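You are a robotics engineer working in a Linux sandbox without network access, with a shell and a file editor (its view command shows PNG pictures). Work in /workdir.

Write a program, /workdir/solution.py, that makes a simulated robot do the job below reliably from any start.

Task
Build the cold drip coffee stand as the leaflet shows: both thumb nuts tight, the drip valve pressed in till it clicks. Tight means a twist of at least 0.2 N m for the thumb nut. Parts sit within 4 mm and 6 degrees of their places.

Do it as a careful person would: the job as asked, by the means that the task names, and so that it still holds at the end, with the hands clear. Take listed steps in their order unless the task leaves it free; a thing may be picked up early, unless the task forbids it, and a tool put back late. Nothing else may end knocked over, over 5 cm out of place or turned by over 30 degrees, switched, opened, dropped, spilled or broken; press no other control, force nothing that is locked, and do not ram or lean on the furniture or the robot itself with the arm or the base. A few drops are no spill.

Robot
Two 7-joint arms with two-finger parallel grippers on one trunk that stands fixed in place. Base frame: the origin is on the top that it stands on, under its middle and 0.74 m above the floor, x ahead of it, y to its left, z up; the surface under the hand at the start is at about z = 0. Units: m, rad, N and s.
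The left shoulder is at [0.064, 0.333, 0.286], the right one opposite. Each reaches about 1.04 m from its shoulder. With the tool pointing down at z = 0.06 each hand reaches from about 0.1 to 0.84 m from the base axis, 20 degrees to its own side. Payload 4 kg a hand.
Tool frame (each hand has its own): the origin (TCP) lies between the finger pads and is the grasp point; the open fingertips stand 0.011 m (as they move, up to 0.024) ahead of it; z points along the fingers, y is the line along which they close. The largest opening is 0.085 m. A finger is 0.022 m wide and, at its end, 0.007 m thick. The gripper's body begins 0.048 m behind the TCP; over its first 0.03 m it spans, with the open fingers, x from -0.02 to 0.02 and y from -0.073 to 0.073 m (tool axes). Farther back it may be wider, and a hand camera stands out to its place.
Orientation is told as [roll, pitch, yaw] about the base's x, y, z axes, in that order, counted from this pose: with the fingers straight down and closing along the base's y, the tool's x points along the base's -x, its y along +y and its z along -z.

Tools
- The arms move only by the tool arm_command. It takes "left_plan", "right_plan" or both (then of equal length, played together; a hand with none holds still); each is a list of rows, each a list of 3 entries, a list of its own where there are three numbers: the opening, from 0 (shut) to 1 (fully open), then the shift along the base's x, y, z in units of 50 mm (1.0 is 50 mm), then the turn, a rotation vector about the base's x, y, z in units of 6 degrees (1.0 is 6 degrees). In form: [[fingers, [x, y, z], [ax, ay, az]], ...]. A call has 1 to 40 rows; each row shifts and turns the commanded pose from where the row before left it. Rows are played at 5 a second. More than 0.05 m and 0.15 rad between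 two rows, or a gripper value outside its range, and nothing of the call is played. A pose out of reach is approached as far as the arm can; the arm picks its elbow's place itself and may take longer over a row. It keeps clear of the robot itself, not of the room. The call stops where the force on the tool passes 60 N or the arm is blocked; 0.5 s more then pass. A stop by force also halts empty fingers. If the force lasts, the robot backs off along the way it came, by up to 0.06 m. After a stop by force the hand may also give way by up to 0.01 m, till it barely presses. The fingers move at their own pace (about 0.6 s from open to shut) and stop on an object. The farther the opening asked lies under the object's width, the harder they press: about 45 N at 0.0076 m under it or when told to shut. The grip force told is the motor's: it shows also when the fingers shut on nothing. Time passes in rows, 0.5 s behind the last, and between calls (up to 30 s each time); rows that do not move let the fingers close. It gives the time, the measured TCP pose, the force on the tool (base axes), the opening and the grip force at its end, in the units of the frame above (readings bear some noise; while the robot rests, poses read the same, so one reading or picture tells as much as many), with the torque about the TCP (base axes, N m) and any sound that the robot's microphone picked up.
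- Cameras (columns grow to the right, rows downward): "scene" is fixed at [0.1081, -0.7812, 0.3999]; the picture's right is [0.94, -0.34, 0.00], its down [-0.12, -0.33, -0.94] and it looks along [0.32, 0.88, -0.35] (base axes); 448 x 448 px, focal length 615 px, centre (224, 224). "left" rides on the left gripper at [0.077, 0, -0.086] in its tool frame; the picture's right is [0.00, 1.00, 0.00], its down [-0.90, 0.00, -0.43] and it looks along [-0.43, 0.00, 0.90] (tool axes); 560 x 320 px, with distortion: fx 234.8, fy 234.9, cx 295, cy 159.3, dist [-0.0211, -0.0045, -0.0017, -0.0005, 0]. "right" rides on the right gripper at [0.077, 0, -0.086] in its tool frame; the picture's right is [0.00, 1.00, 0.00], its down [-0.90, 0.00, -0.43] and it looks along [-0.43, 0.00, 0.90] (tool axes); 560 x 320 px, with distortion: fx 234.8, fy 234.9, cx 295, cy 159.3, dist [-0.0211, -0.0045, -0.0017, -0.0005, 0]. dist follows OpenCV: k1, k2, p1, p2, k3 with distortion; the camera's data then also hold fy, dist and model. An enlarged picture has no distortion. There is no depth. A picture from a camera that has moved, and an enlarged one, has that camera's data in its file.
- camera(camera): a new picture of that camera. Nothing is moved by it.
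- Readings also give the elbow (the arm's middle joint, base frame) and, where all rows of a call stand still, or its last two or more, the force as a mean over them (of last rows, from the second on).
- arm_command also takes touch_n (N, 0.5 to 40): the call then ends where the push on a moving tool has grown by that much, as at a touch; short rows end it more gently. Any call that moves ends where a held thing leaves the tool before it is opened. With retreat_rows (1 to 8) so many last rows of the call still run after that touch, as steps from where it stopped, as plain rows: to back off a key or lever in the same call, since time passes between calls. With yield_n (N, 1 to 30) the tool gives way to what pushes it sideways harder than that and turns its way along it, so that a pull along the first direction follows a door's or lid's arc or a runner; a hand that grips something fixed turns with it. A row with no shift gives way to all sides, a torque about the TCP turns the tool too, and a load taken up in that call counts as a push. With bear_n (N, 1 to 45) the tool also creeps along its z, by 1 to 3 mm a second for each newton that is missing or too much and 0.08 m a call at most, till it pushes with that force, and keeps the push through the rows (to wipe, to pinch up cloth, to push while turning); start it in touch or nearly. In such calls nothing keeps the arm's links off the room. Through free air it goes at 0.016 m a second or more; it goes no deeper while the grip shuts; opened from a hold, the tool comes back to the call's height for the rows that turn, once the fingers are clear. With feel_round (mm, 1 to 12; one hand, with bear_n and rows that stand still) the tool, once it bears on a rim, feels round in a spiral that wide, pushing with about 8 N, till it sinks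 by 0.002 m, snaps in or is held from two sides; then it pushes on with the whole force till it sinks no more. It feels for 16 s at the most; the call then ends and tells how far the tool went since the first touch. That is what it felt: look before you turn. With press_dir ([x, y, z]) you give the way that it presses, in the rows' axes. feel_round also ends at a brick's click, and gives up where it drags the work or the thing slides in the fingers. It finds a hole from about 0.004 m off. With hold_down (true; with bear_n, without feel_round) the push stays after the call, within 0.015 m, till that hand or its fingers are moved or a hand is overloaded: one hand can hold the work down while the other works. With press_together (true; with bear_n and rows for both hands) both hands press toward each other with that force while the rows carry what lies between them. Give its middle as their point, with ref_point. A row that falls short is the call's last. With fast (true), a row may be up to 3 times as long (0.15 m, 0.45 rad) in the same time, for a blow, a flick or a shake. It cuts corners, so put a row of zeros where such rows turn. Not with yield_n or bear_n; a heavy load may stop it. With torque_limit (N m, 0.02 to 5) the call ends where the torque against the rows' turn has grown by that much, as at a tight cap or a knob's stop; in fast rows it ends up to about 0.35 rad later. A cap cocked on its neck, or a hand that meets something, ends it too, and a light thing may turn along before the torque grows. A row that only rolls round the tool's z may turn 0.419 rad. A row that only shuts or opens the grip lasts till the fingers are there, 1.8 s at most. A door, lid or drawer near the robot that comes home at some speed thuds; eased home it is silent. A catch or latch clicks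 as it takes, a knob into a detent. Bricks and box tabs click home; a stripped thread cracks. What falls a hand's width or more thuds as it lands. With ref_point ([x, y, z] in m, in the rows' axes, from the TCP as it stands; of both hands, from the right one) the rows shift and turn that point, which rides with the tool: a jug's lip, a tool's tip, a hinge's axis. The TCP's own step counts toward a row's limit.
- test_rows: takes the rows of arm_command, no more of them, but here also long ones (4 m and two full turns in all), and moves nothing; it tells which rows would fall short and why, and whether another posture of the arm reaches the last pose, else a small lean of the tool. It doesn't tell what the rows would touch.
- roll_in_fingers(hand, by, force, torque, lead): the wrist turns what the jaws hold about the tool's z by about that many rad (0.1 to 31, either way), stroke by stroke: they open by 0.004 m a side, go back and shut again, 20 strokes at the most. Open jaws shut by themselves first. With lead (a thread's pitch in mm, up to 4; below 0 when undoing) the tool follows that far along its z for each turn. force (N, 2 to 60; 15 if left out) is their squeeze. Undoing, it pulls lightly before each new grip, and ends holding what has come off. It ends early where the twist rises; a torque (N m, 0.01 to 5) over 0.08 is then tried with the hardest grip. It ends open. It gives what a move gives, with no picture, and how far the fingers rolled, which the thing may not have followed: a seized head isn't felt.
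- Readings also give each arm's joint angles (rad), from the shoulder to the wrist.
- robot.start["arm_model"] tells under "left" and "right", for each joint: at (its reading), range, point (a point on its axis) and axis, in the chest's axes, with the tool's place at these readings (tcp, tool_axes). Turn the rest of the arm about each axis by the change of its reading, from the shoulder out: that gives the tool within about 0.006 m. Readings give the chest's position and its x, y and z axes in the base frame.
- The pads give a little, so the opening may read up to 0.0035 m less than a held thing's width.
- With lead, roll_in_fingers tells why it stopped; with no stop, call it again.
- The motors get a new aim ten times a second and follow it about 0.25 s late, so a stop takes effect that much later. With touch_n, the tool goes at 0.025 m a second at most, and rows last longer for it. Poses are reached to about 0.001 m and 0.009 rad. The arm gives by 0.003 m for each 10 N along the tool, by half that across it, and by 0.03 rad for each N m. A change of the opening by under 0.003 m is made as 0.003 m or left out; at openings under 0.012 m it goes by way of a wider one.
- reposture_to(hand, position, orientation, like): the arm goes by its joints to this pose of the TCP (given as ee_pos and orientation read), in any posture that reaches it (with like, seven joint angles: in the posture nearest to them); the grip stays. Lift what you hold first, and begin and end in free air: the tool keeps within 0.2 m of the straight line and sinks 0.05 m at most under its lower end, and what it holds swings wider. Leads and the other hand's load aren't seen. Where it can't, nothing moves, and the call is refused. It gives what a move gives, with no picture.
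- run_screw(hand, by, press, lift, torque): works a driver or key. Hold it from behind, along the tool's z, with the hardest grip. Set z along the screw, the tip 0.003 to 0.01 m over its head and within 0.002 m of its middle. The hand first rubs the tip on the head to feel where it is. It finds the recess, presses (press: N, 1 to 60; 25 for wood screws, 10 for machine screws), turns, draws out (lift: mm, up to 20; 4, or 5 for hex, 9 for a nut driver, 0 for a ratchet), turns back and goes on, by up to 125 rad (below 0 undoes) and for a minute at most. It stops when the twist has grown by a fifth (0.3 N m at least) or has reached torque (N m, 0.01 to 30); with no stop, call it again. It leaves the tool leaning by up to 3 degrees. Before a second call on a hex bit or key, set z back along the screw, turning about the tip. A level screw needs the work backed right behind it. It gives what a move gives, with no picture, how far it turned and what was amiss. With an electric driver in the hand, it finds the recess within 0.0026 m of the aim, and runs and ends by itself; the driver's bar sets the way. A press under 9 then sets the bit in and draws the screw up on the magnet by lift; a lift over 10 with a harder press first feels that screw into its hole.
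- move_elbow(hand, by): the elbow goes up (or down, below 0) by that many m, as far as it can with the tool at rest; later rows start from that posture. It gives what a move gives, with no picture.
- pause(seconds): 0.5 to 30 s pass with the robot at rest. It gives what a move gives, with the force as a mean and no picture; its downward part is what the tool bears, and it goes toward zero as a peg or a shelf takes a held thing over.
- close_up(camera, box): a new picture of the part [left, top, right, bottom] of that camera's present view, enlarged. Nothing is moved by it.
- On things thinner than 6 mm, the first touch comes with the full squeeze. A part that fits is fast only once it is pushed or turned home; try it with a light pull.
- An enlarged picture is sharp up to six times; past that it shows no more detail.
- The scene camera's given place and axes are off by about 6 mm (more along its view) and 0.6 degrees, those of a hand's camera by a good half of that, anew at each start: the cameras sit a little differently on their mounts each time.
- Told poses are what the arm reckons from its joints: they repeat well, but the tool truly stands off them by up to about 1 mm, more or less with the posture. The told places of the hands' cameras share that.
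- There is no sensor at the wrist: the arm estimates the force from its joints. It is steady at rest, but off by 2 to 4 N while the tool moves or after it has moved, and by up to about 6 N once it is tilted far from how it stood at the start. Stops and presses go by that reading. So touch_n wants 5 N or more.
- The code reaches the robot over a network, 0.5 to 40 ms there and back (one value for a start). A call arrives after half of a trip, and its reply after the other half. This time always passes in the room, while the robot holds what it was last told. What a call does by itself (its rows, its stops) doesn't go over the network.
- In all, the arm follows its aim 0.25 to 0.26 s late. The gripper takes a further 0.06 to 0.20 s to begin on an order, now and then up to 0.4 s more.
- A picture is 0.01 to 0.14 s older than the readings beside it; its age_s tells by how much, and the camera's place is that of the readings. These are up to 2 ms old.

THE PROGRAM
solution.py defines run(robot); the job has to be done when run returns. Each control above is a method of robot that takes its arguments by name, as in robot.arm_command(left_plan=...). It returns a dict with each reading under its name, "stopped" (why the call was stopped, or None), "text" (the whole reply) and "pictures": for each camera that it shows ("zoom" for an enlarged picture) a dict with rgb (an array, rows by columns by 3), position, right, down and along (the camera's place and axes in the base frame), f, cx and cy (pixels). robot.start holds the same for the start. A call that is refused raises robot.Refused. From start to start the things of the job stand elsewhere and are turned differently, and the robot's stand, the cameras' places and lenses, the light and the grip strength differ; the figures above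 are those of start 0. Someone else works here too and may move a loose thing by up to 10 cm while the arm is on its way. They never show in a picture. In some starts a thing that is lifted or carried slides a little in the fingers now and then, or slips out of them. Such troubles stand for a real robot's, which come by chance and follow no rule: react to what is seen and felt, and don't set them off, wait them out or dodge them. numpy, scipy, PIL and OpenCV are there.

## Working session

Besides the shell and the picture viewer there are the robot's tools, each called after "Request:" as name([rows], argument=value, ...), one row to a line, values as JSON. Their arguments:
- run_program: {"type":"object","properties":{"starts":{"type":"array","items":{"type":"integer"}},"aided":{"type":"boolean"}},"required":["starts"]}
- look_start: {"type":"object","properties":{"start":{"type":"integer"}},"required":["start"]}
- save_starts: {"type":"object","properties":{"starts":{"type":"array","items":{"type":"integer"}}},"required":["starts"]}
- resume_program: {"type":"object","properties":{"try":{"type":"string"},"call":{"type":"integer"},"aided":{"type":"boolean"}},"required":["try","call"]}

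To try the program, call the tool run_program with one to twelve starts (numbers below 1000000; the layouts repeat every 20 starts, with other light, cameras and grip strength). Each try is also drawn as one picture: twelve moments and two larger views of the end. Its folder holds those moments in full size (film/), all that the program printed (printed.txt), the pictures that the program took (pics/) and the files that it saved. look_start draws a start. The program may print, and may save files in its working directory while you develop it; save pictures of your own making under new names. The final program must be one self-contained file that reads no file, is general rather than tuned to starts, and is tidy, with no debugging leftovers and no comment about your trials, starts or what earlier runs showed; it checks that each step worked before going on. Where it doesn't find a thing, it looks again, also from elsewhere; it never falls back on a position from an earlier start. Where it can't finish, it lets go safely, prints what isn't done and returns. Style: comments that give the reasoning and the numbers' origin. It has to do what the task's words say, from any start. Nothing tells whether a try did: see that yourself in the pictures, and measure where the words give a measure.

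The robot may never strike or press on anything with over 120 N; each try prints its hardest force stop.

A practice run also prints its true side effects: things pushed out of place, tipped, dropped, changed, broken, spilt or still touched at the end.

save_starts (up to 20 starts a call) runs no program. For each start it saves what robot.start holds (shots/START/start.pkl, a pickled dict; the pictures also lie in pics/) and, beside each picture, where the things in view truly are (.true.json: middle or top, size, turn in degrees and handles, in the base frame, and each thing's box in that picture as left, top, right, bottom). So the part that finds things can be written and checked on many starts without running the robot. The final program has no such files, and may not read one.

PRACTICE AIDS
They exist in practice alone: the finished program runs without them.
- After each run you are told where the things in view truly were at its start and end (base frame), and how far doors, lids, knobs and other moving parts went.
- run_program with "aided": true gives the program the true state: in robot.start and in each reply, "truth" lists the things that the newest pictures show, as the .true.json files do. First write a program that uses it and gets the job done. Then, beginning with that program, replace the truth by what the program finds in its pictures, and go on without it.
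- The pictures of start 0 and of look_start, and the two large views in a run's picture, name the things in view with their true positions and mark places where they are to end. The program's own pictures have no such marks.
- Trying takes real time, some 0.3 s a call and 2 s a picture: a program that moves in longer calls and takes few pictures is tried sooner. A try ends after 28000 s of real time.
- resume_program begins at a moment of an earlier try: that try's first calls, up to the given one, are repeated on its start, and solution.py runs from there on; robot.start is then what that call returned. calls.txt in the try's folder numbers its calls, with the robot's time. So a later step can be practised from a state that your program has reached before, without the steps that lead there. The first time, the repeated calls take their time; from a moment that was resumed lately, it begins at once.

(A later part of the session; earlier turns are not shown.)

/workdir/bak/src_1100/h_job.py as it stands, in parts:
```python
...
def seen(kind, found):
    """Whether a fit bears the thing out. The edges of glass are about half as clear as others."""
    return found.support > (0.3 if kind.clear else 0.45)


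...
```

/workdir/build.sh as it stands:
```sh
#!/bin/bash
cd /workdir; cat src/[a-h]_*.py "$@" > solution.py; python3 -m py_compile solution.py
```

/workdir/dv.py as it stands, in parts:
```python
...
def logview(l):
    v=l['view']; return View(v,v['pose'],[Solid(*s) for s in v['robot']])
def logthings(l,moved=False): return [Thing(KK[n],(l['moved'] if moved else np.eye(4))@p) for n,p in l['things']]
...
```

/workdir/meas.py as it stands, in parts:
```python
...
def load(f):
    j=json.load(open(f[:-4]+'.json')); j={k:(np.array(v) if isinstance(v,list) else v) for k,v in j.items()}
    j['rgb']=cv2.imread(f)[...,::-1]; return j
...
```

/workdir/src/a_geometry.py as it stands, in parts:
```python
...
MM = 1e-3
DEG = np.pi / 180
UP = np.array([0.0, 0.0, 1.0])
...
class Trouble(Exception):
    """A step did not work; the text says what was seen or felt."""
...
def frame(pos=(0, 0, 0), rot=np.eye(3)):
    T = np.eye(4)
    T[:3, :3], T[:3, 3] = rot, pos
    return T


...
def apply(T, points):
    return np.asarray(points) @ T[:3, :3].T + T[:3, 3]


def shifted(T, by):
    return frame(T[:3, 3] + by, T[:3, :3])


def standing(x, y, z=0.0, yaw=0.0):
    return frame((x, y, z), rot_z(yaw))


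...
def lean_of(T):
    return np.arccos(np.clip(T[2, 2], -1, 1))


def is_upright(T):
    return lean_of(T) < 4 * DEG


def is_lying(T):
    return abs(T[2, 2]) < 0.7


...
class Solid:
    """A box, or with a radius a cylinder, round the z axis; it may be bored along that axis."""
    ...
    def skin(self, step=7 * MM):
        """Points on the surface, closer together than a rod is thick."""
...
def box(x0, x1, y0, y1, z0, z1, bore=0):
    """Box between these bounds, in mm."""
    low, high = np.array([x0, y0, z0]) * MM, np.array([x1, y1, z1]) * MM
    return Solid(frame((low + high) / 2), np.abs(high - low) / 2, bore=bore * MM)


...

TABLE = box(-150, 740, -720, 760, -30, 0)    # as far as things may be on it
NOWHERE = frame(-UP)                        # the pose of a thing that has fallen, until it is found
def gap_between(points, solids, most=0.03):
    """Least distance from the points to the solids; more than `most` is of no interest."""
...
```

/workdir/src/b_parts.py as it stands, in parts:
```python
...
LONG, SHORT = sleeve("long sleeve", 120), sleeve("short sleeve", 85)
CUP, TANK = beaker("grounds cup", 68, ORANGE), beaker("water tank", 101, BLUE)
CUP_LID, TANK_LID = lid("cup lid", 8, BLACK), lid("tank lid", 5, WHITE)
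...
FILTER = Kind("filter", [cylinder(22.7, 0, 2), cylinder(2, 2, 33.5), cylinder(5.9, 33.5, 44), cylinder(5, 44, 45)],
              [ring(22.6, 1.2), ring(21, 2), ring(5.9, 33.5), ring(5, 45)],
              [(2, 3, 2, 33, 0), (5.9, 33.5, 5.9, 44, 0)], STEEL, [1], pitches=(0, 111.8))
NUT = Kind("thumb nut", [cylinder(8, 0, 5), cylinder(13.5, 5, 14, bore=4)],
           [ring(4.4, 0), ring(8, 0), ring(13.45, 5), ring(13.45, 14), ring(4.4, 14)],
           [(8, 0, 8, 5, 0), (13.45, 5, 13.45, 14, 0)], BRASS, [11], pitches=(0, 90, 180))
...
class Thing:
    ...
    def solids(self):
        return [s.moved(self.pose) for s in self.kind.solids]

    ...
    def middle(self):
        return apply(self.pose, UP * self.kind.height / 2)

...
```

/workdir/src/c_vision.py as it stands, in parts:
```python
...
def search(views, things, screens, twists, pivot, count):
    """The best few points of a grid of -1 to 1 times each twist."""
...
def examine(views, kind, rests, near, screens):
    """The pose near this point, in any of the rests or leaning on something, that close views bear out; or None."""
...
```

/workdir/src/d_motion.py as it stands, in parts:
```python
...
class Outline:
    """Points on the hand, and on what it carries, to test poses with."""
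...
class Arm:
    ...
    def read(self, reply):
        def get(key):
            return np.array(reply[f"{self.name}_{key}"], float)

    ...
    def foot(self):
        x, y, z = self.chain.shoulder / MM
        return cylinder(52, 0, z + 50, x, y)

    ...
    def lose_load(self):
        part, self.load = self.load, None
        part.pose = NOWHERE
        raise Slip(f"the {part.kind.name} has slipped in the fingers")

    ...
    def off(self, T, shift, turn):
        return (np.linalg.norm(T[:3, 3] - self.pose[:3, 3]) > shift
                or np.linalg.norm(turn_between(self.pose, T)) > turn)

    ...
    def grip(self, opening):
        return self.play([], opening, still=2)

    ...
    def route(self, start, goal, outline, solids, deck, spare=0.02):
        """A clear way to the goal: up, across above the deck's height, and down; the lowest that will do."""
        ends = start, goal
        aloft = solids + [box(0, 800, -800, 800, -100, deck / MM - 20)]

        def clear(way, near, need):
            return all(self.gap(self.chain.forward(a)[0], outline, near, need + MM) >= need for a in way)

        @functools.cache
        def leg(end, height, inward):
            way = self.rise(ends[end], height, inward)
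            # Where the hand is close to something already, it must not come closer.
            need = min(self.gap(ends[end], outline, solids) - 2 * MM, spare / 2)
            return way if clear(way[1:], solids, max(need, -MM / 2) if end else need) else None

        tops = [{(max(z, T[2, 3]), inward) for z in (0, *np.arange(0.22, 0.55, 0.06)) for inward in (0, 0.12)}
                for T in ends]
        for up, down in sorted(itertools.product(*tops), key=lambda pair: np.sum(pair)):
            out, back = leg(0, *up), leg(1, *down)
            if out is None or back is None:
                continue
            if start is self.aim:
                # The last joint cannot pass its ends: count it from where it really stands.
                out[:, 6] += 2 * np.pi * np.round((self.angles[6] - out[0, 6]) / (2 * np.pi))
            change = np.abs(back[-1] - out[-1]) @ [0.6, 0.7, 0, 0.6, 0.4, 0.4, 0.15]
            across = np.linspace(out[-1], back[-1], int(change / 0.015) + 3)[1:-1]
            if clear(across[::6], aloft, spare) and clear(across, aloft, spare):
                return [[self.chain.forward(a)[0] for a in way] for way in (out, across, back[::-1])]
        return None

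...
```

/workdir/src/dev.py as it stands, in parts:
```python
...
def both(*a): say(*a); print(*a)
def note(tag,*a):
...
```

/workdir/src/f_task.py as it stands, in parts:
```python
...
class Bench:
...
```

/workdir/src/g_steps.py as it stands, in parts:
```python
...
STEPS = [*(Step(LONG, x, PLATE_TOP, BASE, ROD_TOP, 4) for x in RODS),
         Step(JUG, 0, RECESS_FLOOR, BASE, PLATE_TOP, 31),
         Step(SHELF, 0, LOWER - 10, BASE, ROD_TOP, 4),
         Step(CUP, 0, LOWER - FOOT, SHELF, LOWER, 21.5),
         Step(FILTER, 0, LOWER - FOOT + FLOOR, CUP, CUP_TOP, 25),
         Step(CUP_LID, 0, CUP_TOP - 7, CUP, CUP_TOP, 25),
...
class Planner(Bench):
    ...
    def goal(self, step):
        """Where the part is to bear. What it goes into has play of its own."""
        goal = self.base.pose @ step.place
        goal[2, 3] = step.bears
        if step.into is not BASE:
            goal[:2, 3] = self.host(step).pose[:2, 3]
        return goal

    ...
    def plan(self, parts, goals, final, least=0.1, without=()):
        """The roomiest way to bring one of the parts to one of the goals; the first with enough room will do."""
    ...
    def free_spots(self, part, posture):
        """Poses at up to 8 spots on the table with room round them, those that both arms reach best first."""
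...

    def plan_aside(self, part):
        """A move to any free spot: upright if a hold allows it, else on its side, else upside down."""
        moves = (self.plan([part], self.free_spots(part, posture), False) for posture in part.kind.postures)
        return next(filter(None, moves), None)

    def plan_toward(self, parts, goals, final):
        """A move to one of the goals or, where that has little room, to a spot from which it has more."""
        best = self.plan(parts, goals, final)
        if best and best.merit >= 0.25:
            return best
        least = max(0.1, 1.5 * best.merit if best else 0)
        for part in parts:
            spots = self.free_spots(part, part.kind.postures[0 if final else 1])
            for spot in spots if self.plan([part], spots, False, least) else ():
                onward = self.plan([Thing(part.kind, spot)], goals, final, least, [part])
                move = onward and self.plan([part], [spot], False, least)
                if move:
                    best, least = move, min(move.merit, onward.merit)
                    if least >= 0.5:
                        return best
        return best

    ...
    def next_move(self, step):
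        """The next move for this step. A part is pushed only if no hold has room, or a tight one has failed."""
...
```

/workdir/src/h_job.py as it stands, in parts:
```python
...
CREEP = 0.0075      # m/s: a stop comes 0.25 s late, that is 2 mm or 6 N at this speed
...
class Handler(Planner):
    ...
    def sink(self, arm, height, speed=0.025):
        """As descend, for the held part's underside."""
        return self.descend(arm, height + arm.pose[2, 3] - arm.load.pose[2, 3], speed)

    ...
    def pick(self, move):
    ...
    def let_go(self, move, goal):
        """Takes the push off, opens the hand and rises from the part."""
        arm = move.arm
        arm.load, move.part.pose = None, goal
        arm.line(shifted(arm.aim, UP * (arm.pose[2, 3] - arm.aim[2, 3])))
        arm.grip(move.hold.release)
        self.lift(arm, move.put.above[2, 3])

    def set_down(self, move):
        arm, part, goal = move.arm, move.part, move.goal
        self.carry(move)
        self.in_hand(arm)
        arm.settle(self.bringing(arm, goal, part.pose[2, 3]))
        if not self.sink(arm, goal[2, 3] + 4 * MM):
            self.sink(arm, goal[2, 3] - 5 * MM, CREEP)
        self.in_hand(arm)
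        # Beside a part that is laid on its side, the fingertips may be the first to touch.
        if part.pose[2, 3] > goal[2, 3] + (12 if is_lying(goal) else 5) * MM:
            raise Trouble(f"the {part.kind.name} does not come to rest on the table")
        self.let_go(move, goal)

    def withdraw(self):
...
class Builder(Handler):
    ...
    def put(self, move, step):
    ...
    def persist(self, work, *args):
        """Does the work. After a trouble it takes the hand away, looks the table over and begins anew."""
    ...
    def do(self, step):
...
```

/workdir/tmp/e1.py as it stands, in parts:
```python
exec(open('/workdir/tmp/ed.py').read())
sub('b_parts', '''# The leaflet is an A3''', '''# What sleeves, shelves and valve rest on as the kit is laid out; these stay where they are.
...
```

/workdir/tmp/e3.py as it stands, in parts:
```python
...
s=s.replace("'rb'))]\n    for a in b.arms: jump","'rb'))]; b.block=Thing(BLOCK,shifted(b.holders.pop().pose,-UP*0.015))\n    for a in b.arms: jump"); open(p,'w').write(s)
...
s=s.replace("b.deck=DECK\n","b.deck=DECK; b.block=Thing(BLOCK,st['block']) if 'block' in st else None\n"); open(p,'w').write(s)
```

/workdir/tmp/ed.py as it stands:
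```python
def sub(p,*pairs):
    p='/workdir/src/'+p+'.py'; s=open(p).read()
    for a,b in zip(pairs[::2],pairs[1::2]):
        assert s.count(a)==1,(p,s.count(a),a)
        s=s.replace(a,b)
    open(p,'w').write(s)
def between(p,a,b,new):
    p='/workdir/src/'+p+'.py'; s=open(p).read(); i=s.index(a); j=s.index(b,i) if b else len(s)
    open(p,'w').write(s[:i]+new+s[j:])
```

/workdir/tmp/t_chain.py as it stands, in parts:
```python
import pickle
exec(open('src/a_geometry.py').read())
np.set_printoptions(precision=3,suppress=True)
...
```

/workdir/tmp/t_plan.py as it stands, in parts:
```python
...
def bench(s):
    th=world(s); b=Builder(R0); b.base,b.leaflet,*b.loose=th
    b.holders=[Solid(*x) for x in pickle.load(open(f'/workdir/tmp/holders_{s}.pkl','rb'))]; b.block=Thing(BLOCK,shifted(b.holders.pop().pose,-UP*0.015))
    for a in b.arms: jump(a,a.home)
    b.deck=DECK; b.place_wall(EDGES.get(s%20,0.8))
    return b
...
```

View /workdir/tmp/m.png

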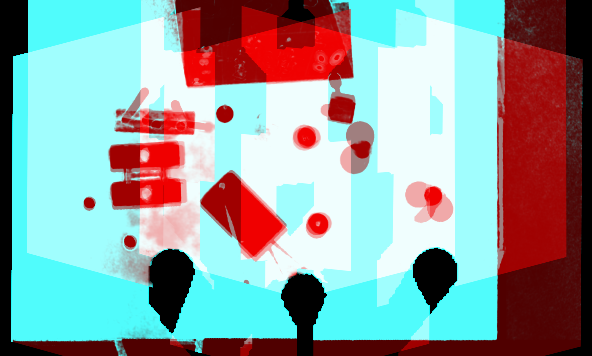

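```bash
cd /workdir && python3 - <<'EOF'
exec(open('/workdir/tmp/ed.py').read())
sub('a_geometry','TABLE = box(-150, 740, -720, 760, -30, 0)    # as far as things may be on it','TABLE = box(-130, 810, -720, 760, -30, 0)   # as far as it may extend')
sub('d_motion','box(0, 800, -800, 800, -100, deck / MM - 20)','box(-130, 810, -800, 800, -100, deck / MM - 20)')
between('g_steps','    def plan_aside(self, part):','    def plan_toward','''    def plan_aside(self, part):
        """A move to any free spot: upright if a hold allows it, else on its side, else upside down.

        A part that has shifted in the fingers may have to be let go from higher up, for their tips' sake.
        """
        rises = (0, 8 * MM, 16 * MM) if part in [arm.load for arm in self.arms] else (0,)
        moves = (self.plan([part], self.free_spots(part, shifted(posture, UP * rise)), False)
                 for rise in rises for posture in part.kind.postures)
        return next(filter(None, moves), None)

''')
sub('h_job','''        # Beside a part that is laid on its side, the fingertips may be the first to touch.
        if part.pose[2, 3] > goal[2, 3] + (12 if is_lying(goal) else 5) * MM:
            raise Trouble(f"the {part.kind.name} does not come to rest on the table")
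        self.let_go(move, goal)
''','''        # The fingertips, or one end of a long part, may be the first to touch the table.
        if np.vstack([part.skin(), apply(arm.pose, Outline(arm.width).fingers)])[:, 2].min() > 5 * MM:
            raise Trouble(f"the {part.kind.name} does not come to rest on the table")
        self.let_go(move, shifted(goal, -UP * apply(goal, part.kind.skin)[:, 2].min()))
''','''        if not self.sink(arm, goal[2, 3] + 4 * MM):
            self.sink(arm, goal[2, 3] - 5 * MM, CREEP)
''','''        if not self.sink(arm, goal[2, 3] + 4 * MM):
            self.sink(arm, goal[2, 3] - 12 * MM, CREEP)
''')
EOF
cat > tmp/t_rim.py <<'EOF'
exec(open('/workdir/tmp/t_plan.py').read().split("if __name__")[0])
def case(seed,k,x,y,pi=0,yaw=0):
    b=bench(seed); step=STEPS[k]
    for st in STEPS[:k]:
        t=[t for t in b.loose if t.kind is st.kind][0]; t.pose=b.goal(st); b.loose.remove(t); b.fitted.append(t)
    K=step.kind; part=[t for t in b.loose if t.kind is K][0]
    for t in [t for t in b.loose if t.kind is K][1:]: b.loose.remove(t)
    part.pose=standing(x,y,0,yaw)@K.postures[pi]; txt=f'{K.name} {x} {y}:'; t0=time.time()
    if gap_between(part.skin(),b.solids(part)+b.room+[a.foot() for a in b.arms])<=0: print(txt,'taken'); return
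    for _ in range(4):
        try: m=b.next_move(step)
        except Trouble: txt+=' !!NONE'; break
        if not m.hold.width: sh=(m.put.pose-m.pick.pose)[:3,3]; txt+=f' PUSH{np.linalg.norm(sh)/MM:.0f}({m.merit:.2f})'
        else: txt+=f' {"" if m.part is part else m.part.kind.name+":"}{m.arm.name[0]}{np.arctan2(m.hold.grip[0,2],-m.hold.grip[2,2])/DEG:.0f}({m.pick.merit:.2f},{m.put.merit:.2f})'
        m.part.pose=m.goal
        if m.final or (is_upright(part.pose) and m.hold.width and m.part is part): break
    else: txt+=' !!LOOP'
    print(txt,f'{time.time()-t0:.0f}s',flush=True)
if __name__=='__main__': exec(sys.argv[1])
EOF
(timeout 500 python3 tmp/t_rim.py "[case(31,6,x,y) for x in (-0.03,-0.07,0.02) for y in (0.247,0.1,0.17,0.33,0.43,0.55,-0.12,-0.25,-0.45)]" > tmp/r1.txt 2>&1 & timeout 500 python3 tmp/t_rim.py "[case(20,6,x,y) for x,y in [(0.765,0.3),(0.765,0.5),(0.765,0.68),(0.765,-0.3),(0.765,-0.45),(0.7,0.3),(0.7,0.6),(0.7,-0.4),(0.6,0.69),(0.4,0.69),(0.2,0.69),(0.05,0.69),(0.3,-0.6),(0.1,-0.6),(0.6,-0.6)]]" > tmp/r2.txt 2>&1; wait); cat tmp/r1.txt tmp/r2.txt
```

```text
cup lid -0.03 0.247: r15(0.94,1.00) 1s
cup lid -0.03 0.1: PUSH10(0.64) !!NONE 38s
cup lid -0.03 0.17: r15(1.00,1.00) 2s
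cup lid -0.03 0.33: PUSH40(0.56) l28(0.13,1.00) 15s
cup lid -0.03 0.43: l28(0.72,1.00) 1s
cup lid -0.03 0.55: l15(1.00,1.00) 1s
cup lid -0.03 -0.12: l15(1.00,1.00) 1s
cup lid -0.03 -0.25: l15(0.69,1.00) 1s
cup lid -0.03 -0.45: r28(0.97,1.00) 1s
cup lid -0.07 0.247: r15(1.00,1.00) 3s
cup lid -0.07 0.1: !!NONE 6s
cup lid -0.07 0.17: r15(1.00,1.00) 1s
cup lid -0.07 0.33: r-15(0.38,1.00) 1s
cup lid -0.07 0.43: l28(1.00,1.00) 1s
cup lid -0.07 0.55: l15(1.00,1.00) 1s
cup lid -0.07 -0.12: l15(0.27,1.00) 7s
cup lid -0.07 -0.25: l15(1.00,1.00) 2s
cup lid -0.07 -0.45: r28(1.00,1.00) 1s
cup lid 0.02 0.247: r15(1.00,1.00) 2s
cup lid 0.02 0.1: r15(1.00,1.00) 1s
cup lid 0.02 0.17: r0(1.00,1.00) 1s
cup lid 0.02 0.33: taken
cup lid 0.02 0.43: l28(0.29,1.00) 1s
cup lid 0.02 0.55: l15(1.00,1.00) 1s
cup lid 0.02 -0.12: l15(1.00,1.00) 3s
cup lid 0.02 -0.25: l15(0.99,1.00) 3s
cup lid 0.02 -0.45: r28(0.59,1.00) 1s
cup lid 0.765 0.3: taken
cup lid 0.765 0.5: taken
cup lid 0.765 0.68: taken
cup lid 0.765 -0.3: taken
cup lid 0.765 -0.45: taken
cup lid 0.7 0.3: l15(1.00,1.00) 0s
cup lid 0.7 0.6: l15(1.00,1.00) 1s
cup lid 0.7 -0.4: r15(1.00,1.00) 1s
cup lid 0.6 0.69: l15(1.00,1.00) 1s
cup lid 0.4 0.69: l0(0.94,1.00) 1s
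cup lid 0.2 0.69: l0(1.00,1.00) 1s
cup lid 0.05 0.69: l0(1.00,1.00) 1s
cup lid 0.3 -0.6: r0(1.00,1.00) 0s
cup lid 0.1 -0.6: r15(1.00,1.00) 1s
cup lid 0.6 -0.6: r0(1.00,1.00) 1s
```

```bash
cd /workdir && cat > tmp/t_exam.py <<'EOF'
exec(open('/workdir/tmp/off.py').read())
names={'shelf':'stand shelf','jug':'coffee jug','filter':'steel filter'}
for run in sorted(sum((glob.glob(f'/workdir/runs/{r}*') for r in sys.argv[1:]),[])):
    if not os.path.exists(run+'/log.pkl'): continue
    L=[l for l in pickle.load(open(run+'/log.pkl','rb')) if l['tag']=='recover']; seen=set()
    for a,b in zip(L,L[1:]):
        if b['n']!=a['n']+1 or not np.allclose(a['things'][0][1],b['things'][0][1]): continue
        th=logthings(a)[0]; kind=th.kind; key=(kind.name,tuple((th.middle()/0.01).round()))
        if key in seen: continue
        seen.add(key); sc=[Solid(*s) for s in a['screens']]
        grounds=[TABLE]+[s for s in sc if s.half[:2].min()>0.02 and abs(s.pose[2,2])>0.99 and s.half[2]>0.002]
        rests=[(frame(UP*kind.rest),TABLE)]*bool(kind.rest)+list(itertools.product(kind.postures,grounds))
        P=examine([logview(a),logview(b)],kind,rests,th.middle(),sc)
        ts=[x for x in a['truth'].get('last') or [] if x['name']==names.get(kind.name,kind.name)]
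        t=min(ts,key=lambda x:np.linalg.norm(x['centre']-th.middle())) if ts else None
        print(os.path.basename(run),a['n'],kind.name,'was',((th.middle()-t['centre'])/MM).round(0) if t else '?','now',None if P is None else (((Thing(kind,P).middle()-t['centre'])/MM).round(1) if t else '?',round(lean_of(P)/DEG)),t and t['tilt'],flush=True)
EOF
(timeout 500 python3 tmp/t_exam.py 034 035 > tmp/e1.txt 2>&1 & timeout 500 python3 tmp/t_exam.py 036 > tmp/e2.txt 2>&1; wait); cat tmp/e1.txt tmp/e2.txt | sed 's/array//'; cat src/dev_drop.py
```

```text
034_start81 80 cup lid was [-0. -1. -1.] now (([-0.3, -0.8, -0.5]), 0) 0
034_start81 84 cup lid was [ 0. -1. -1.] now (([ 0.2, -0.6, -0.5]), 0) 0
034_start83 29 jug was [ 0. -1.  0.] now (([ 0.1, -1.2,  0. ]), 0) 0
034_start87 85 cup lid was [ 0.  0. -1.] now (([ 0. ,  0.2, -0.5]), 0) 0
034_start92 80 cup lid was [-1.  0. -1.] now (([-1.2,  0.2, -0.5]), 0) 0
034_start92 115 short sleeve was [ 0. -0.  1.] now (([ 0. , -0.4,  0.5]), 90) 90
035_start92 8 short sleeve was [-1. -0.  1.] now (([-0.9, -0.3,  0.5]), 90) 90
035_start92 97 tank lid was [-1. -1. -1.] now (([-0.9, -0.6, -0.5]), 0) 0
036_start0 12 long sleeve was [-1.  1.  1.] now (([-0.9,  1.3,  0.5]), 90) 90
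036_start0 30 thumb nut was [0. 1. 1.] now (([0.1, 0.6, 0.5]), 90) 90
036_start0 33 thumb nut was [-1.  1.  1.] now (([-0.5,  0.7,  0.5]), 90) 90
036_start0 36 thumb nut was [-1.  1.  1.] now (([-0.9,  1.4,  0.5]), 90) 90
036_start1 7 short sleeve was [ 0. -0.  1.] now (([ 0.3, -0.3,  0.5]), 90) 90
036_start1 15 long sleeve was [ 0. -0.  1.] now (([ 0. , -0.5,  0.5]), 90) 90
036_start1 18 long sleeve was [-1. -0.  1.] now (([-0.6, -0.2,  0.5]), 90) 90
036_start2 7 drip valve was [-1.  2. -0.] now (([-1.1,  2.1, -0.1]), 86) 86
036_start2 22 drip valve was [-1.  2. -0.] now (([-0.9,  1.7, -0.1]), 86) 86
036_start2 36 grounds cup was [-1.  1.  0.] now (([-0.5,  0.5,  0.4]), 90) 90
036_start2 39 grounds cup was [-1. -0.  0.] now (([-0.7, -0.1,  0.4]), 90) 90
036_start2 52 long sleeve was [0. 0. 1.] now (([0. , 0.4, 0.5]), 90) 90
036_start2 55 long sleeve was [-0.  1.  1.] now (([-0.3,  0.7,  0.5]), 90) 90
036_start3 7 water tank was [ 0. -0.  0.] now (([0.2, 0. , 0.4]), 90) 90
036_start3 10 water tank was [-0. -0.  0.] now (([-0.5, -0.3,  0.4]), 90) 90
036_start3 15 water tank was [-1. -0.  0.] now (([-0.8, -0.3,  0.4]), 90) 90
036_start3 33 long sleeve was [-0. -1.  1.] now (([-0.3, -0.6,  0.5]), 90) 90
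036_start3 36 long sleeve was [-0. -1.  1.] now (([-0.1, -1. ,  0.5]), 90) 90
036_start4 7 water tank was [1. 1. 0.] now (([0.7, 0.8, 0.4]), 90) 90
036_start4 10 water tank was [0. 1. 0.] now (([0.3, 0.9, 0.4]), 90) 90
036_start4 23 long sleeve was [0. 1. 1.] now (([0.5, 1. , 0.5]), 90) 90
036_start4 36 grounds cup was [-1.  0. -1.] now (([-1. ,  0.4, -0.6]), 90) 90
036_start6 7 long sleeve was [-0.  1.  1.] now (([-0. ,  0.7,  0.5]), 90) 90
036_start6 10 long sleeve was [-0. -0.  1.] now (([-0.3, -0.3,  0.5]), 90) 90
036_start6 24 water tank was [-1. -0. -1.] now (([-1. , -0.2, -0.6]), 90) 90
036_start6 27 water tank was [ 0. -1. -1.] now (([ 0.3, -0.6, -0.6]), 90) 90
036_start6 30 water tank was [-0. -0.  0.] now (([-0.5, -0.1,  0.4]), 90) 90
036_start7 7 filter was [-97.  68.  22.] now None 111
036_start7 9 filter was [-76. 111.  22.] now None 111
036_start7 11 filter was [-35.  53.  22.] now None 111
036_start7 13 filter was [233. 621.   0.] now None 111
036_start7 17 filter was [-271. -579.    0.] now None 111
036_start7 19 filter was [ 1. -0.  0.] now (([ 0.6, -0. ,  0.5]), 112) 111
036_start7 25 filter was [ 0.  0. -1.] now (([ 0.4,  0. , -0.5]), 0) 0
036_start7 35 short sleeve was [ 0. -0.  1.] now (([-0.4, -0. ,  0.5]), 90) 90
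036_start7 38 short sleeve was [-0.  0.  1.] now (([-0.4,  0.1,  0.5]), 90) 90
036_start8 7 drip valve was [ 0.  1. -0.] now (([ 0.3,  0.8, -0.1]), 86) 86
036_start8 25 drip valve was [ 0.  1. -0.] now (([ 0.5,  0.7, -0.1]), 86) 86
036_start8 33 long sleeve was [ 1. -0.  1.] now (([ 0.8, -0.3,  0.5]), 90) 90
036_start8 36 long sleeve was [ 1. -0.  1.] now (([ 0.5, -0.1,  0.5]), 90) 90
036_start8 54 short sleeve was [-0. -0.  1.] now (([-0.1, -0.1,  0.5]), 90) 90
036_start8 57 short sleeve was [ 0. -0.  1.] now (([ 0.1, -0.2,  0.5]), 90) 90

def _truth(part):
    names={'long sleeve':'long sleeve','short sleeve':'short sleeve','shelf':'stand shelf','jug':'coffee jug','filter':'steel filter'}
    t=[x for x in TRUTH.get('last') or [] if x['name']==names.get(part.kind.name,part.kind.name)]
    return [((np.array(x['centre'])/MM).round().tolist(),x['tilt']) for x in t]
def _drops(b,robot):
    rng=np.random.default_rng(int(abs(robot.start['left_ee_pos'][0]*1e4+robot.start['right_ee_pos'][1]*1e7+robot.start['pictures']['left']['rgb'].sum())))
    kinds=[LONG,SHORT,VALVE,TANK,CUP,JUG,FILTER,CUP_LID,TANK_LID,NUT,SHELF]
    p=np.array([2,2,2,1.3,1.3,1.3,1.5,.7,.7,1.2,1]); _review=Bench.sweeps
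    for n,k in enumerate(rng.choice(len(kinds),NDROPS,replace=False,p=p/p.sum())):
        part=[t for t in b.loose if t.kind is kinds[k]][0]; note('STATE',b,100+n)
        def drop():
            move=b.plan_aside(part) if part.kind is not VALVE else b.plan([part],[standing(0.35,0.03,0.2)],False)
            if not move: raise Trouble('no pick')
            b.pick(move); b.carry(move); arm=move.arm
            arm.line(shifted(arm.aim,UP*rng.uniform(0,0.1)*(part.kind is not VALVE)))
            a=rng.uniform(0,6.3); d=np.array([np.cos(a),np.sin(a),0])*0.02
            arm.load=None; part.pose=NOWHERE
            arm.play([motion(np.r_[d*i,arm.aim[:3,1]*0.04*i],arm.aim[:3,3])@arm.aim for i in (1,2,3)],FULL_OPEN,still=3); b.move=None
        def back():
            if part.pose is NOWHERE: b.review()
            for _ in range(4):
                c=part.middle()/MM; t=sorted(_truth(part),key=lambda x:np.linalg.norm(c-x[0]))[:1]
                both(' ',part.kind.name,c.round().tolist(),round(lean_of(part.pose)/DEG),'true',t)
                if is_upright(part.pose): return
                if part.kind is VALVE:
                    move=b.plan_toward([part],[standing(0.35,0.03,0.235)],True); b.pick(move); b.carry(move); b.in_hand(move.arm)
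                    both('  held',(part.middle()/MM).round(1).tolist(),round(lean_of(part.pose)/DEG,1),_truth(part))
                    b.set_down(b.plan_aside(part)); b.look_round(part); both('  laid',(part.middle()/MM).round().tolist(),_truth(part)); return
                move=b.plan_righting(part)
                if not move: raise Trouble('no righting')
                note("STEP", move.part.kind.name, move.final, move.arm.name, np.round(np.arctan2(move.hold.grip[0, 2], -move.hold.grip[2, 2]) / DEG), move.merit)
                b.pick(move); b.set_down(move); b.look_round(part)
        try: b.persist(drop); b.persist(back)
        except Trouble as e:
            both('FAILED',part.kind.name,e); b.leave(); b.loose.remove(part)
PROBE=_drops; NDROPS=3; ATTEMPTS=2
```

```bash
cd /workdir && python3 - <<'EOF'
import glob,re
for f in sorted(glob.glob('runs/0[23]*/notes.txt')):
    L=open(f).read().split('\n')
    for i,l in enumerate(L):
        if 'TEXT' in l and 'left the tool' in l:
            step=[x for x in L[:i] if 'STEP' in x or 'take' in x or 'LAY' in x][-1:]
            prev=[x for x in L[:i] if x.strip() and not re.search('SOUND|TEXT|posture|elbow|repost',x)][-1]
            print(f.split('/')[1],re.search(r'row \d+',l).group(0) if 'row' in l else l[:60],'|',(step or [''])[0][:50],'|',prev[:50])
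EOF
```

```text
030_start46 row 4 | [93] STEP long sleeve True left 45.00 1.00 |   grip 18.40 [1.8 1.8 0.8]
030_start47 row 22 | [471] STEP drip valve True right 20.00 1.00 |   #154 held drip valve: sup 0.75 n 87 shift [ 0.08
030_start48 row 7 | [86] STEP long sleeve True left 45.00 1.00 |   #13 held long sleeve: sup 0.92 n 85 shift [-0.14
030_start51 row 5 | [211] STEP cup lid True left 0.00 1.00 |   grip 53.10 [-0.4 -0.5  2.2]
032_start59 row 5 |  |   #3 held short sleeve: sup 0.89 n 56 shift [-0.09
032_start61 row 6 |  |   grip 54.80 [0.8 0.  0.1]
033_start71 row 7 | [144] STEP jug True right 50.00 0.88 |   grip 56.40 [-0.1  0.1  1.5]
033_start71 row 7 | [416] STEP cup lid True left 0.00 1.00 |   grip 53.20 [ 2.8 -0.9 -2.1]
033_start79 row 8 | [538] STEP thumb nut True left 0.00 1.00 |   #142 held thumb nut: sup 0.79 n 49 shift [0.   0
033_start79 row 26 | [591] STEP thumb nut True left 0.00 0.27 |   #151 held thumb nut: sup 0.84 n 51 shift [-0.01 
033_start79 row 5 | [867] STEP water tank True left 0.00 1.00 |   #212 held water tank: sup 0.61 n 165 shift [-0.0
033_start85 row 7 | [140] STEP jug True left -50.00 0.85 |   grip 56.30 [-2.8  2.6 -1.1]
033_start85 row 18 | [467] STEP short sleeve True left 45.00 1.00 |   #127 held short sleeve: sup 0.90 n 59 shift [-0.
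034_start81 row 5 | [354] STEP cup lid True right 0.00 1.00 |   grip 53.10 [1.8 1.5 2. ]
034_start87 row 6 | [311] STEP cup lid True left 0.00 1.00 |   #80 held cup lid: sup 0.83 n 96 shift [ 0.13  0.
034_start92 row 13 | [422] STEP short sleeve True left 45.00 1.00 |   #110 held short sleeve: sup 0.94 n 76 shift [ 0.
035_start92 row 13 | [422] STEP short sleeve True left 45.00 1.00 |   #3 held short sleeve: sup 0.94 n 74 shift [ 0.39
035_start92 row 12 | [755] STEP tank lid True left 15.00 1.00 |   #92 held tank lid: sup 0.63 n 102 shift [-0.65  
036_start1 row 5 | LAY water tank by block |   grip 54.80 [-2.4 -1.   0. ]
036_start3 row 8 |   take water tank right 60.0 1.0 |   #14 held water tank: sup 0.67 n 124 shift [-0.51
036_start7 row 11 |   take filter right -70.0 1.0 |   settle [-0.73  0.47 -0.15] [-0.3  -0.03  0.01]
```

```bash
cd /workdir && cat > src/dev_chaos.py <<'EOF'

def _truth(part):
    names={'shelf':'stand shelf','jug':'coffee jug','filter':'steel filter'}
    t=[x for x in TRUTH.get('last') or [] if x['name']==names.get(part.kind.name,part.kind.name)]
    return sorted([((np.array(x['centre'])/MM).round().tolist(),x['tilt']) for x in t],key=lambda x:np.linalg.norm(part.middle()/MM-x[0]))[:1]
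CHAOS={'rows':None}
_play=Arm.play
def _chaos_play(arm,poses,opening=None,still=0,**options):
    poses=list(poses); callers=[sys._getframe(i).f_code.co_name for i in (1,2,3)]
    if arm.load and CHAOS['rows'] is not None and ('pick' in callers or 'carry' in callers):
        CHAOS['rows']-=len(poses)
        if CHAOS['rows']<0:
            k=max(1,len(poses)+CHAOS['rows']); CHAOS['rows']=None
            _play(arm,poses[:k],opening)
            part,arm.load=arm.load,None; both('DROP',part.kind.name,'from',(part.middle()/MM).round().tolist())
            _play(arm,poses[k:k+3],arm.width+6*MM,still=1); arm.load=part; arm.opening=0; arm.lose_load()
    return _play(arm,poses,opening,still,**options)
Arm.play=_chaos_play
_recover=Bench.recover
def _told(b,views,thing,known):
    ok=_recover(b,views,thing,known)
    both('  found' if ok else '  not found',thing.kind.name,*([(thing.middle()/MM).round().tolist(),round(lean_of(thing.pose)/DEG)] if ok else []),'true',_truth(thing))
    return ok
Bench.recover=_told
def _chaos(b,robot):
    rng=np.random.default_rng(int(abs(robot.start['left_ee_pos'][0]*1e4+robot.start['right_ee_pos'][1]*1e7+robot.start['pictures']['left']['rgb'].sum())))
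    K,pi=[(CUP_LID,0),(TANK_LID,0),(NUT,0),(FILTER,0),(SHORT,1),(CUP,0)][rng.integers(6)]; part=[t for t in b.loose if t.kind is K][0]
    def rim():
        for _ in range(40*RIM):
            x,y=(rng.uniform(-0.045,0.05),rng.uniform(-0.42,0.6)) if rng.random()<0.75 else (b.edge-rng.uniform(0.05,0.09),rng.uniform(-0.42,0.62))
            goal=standing(x,y,0,rng.uniform(0,6.3))@K.postures[pi]
            if gap_between(apply(goal,K.skin),b.solids(part)+b.room+[a.foot() for a in b.arms])<0.015: continue
            move=b.plan([part],[goal],False,0.3)
            if move:
                both('RIM',K.name,round(x,2),round(y,2),move.arm.name); b.pick(move); b.set_down(move); b.move=None; part.pose=NOWHERE; return
    b.persist(rim); b.persist(b.review,part if part.pose is NOWHERE else None)
    for k,step in enumerate(STEPS):
        note('STATE',b,k); CHAOS['rows']=int(rng.integers(2,30)) if rng.random()<RATE else None
        b.do(step); print(k,end=' ')
PROBE=_chaos; RATE=0.2; RIM=1
EOF
./build.sh src/dev.py src/dev_chaos.py; cat tmp/resume.txt
```

```text
None
```

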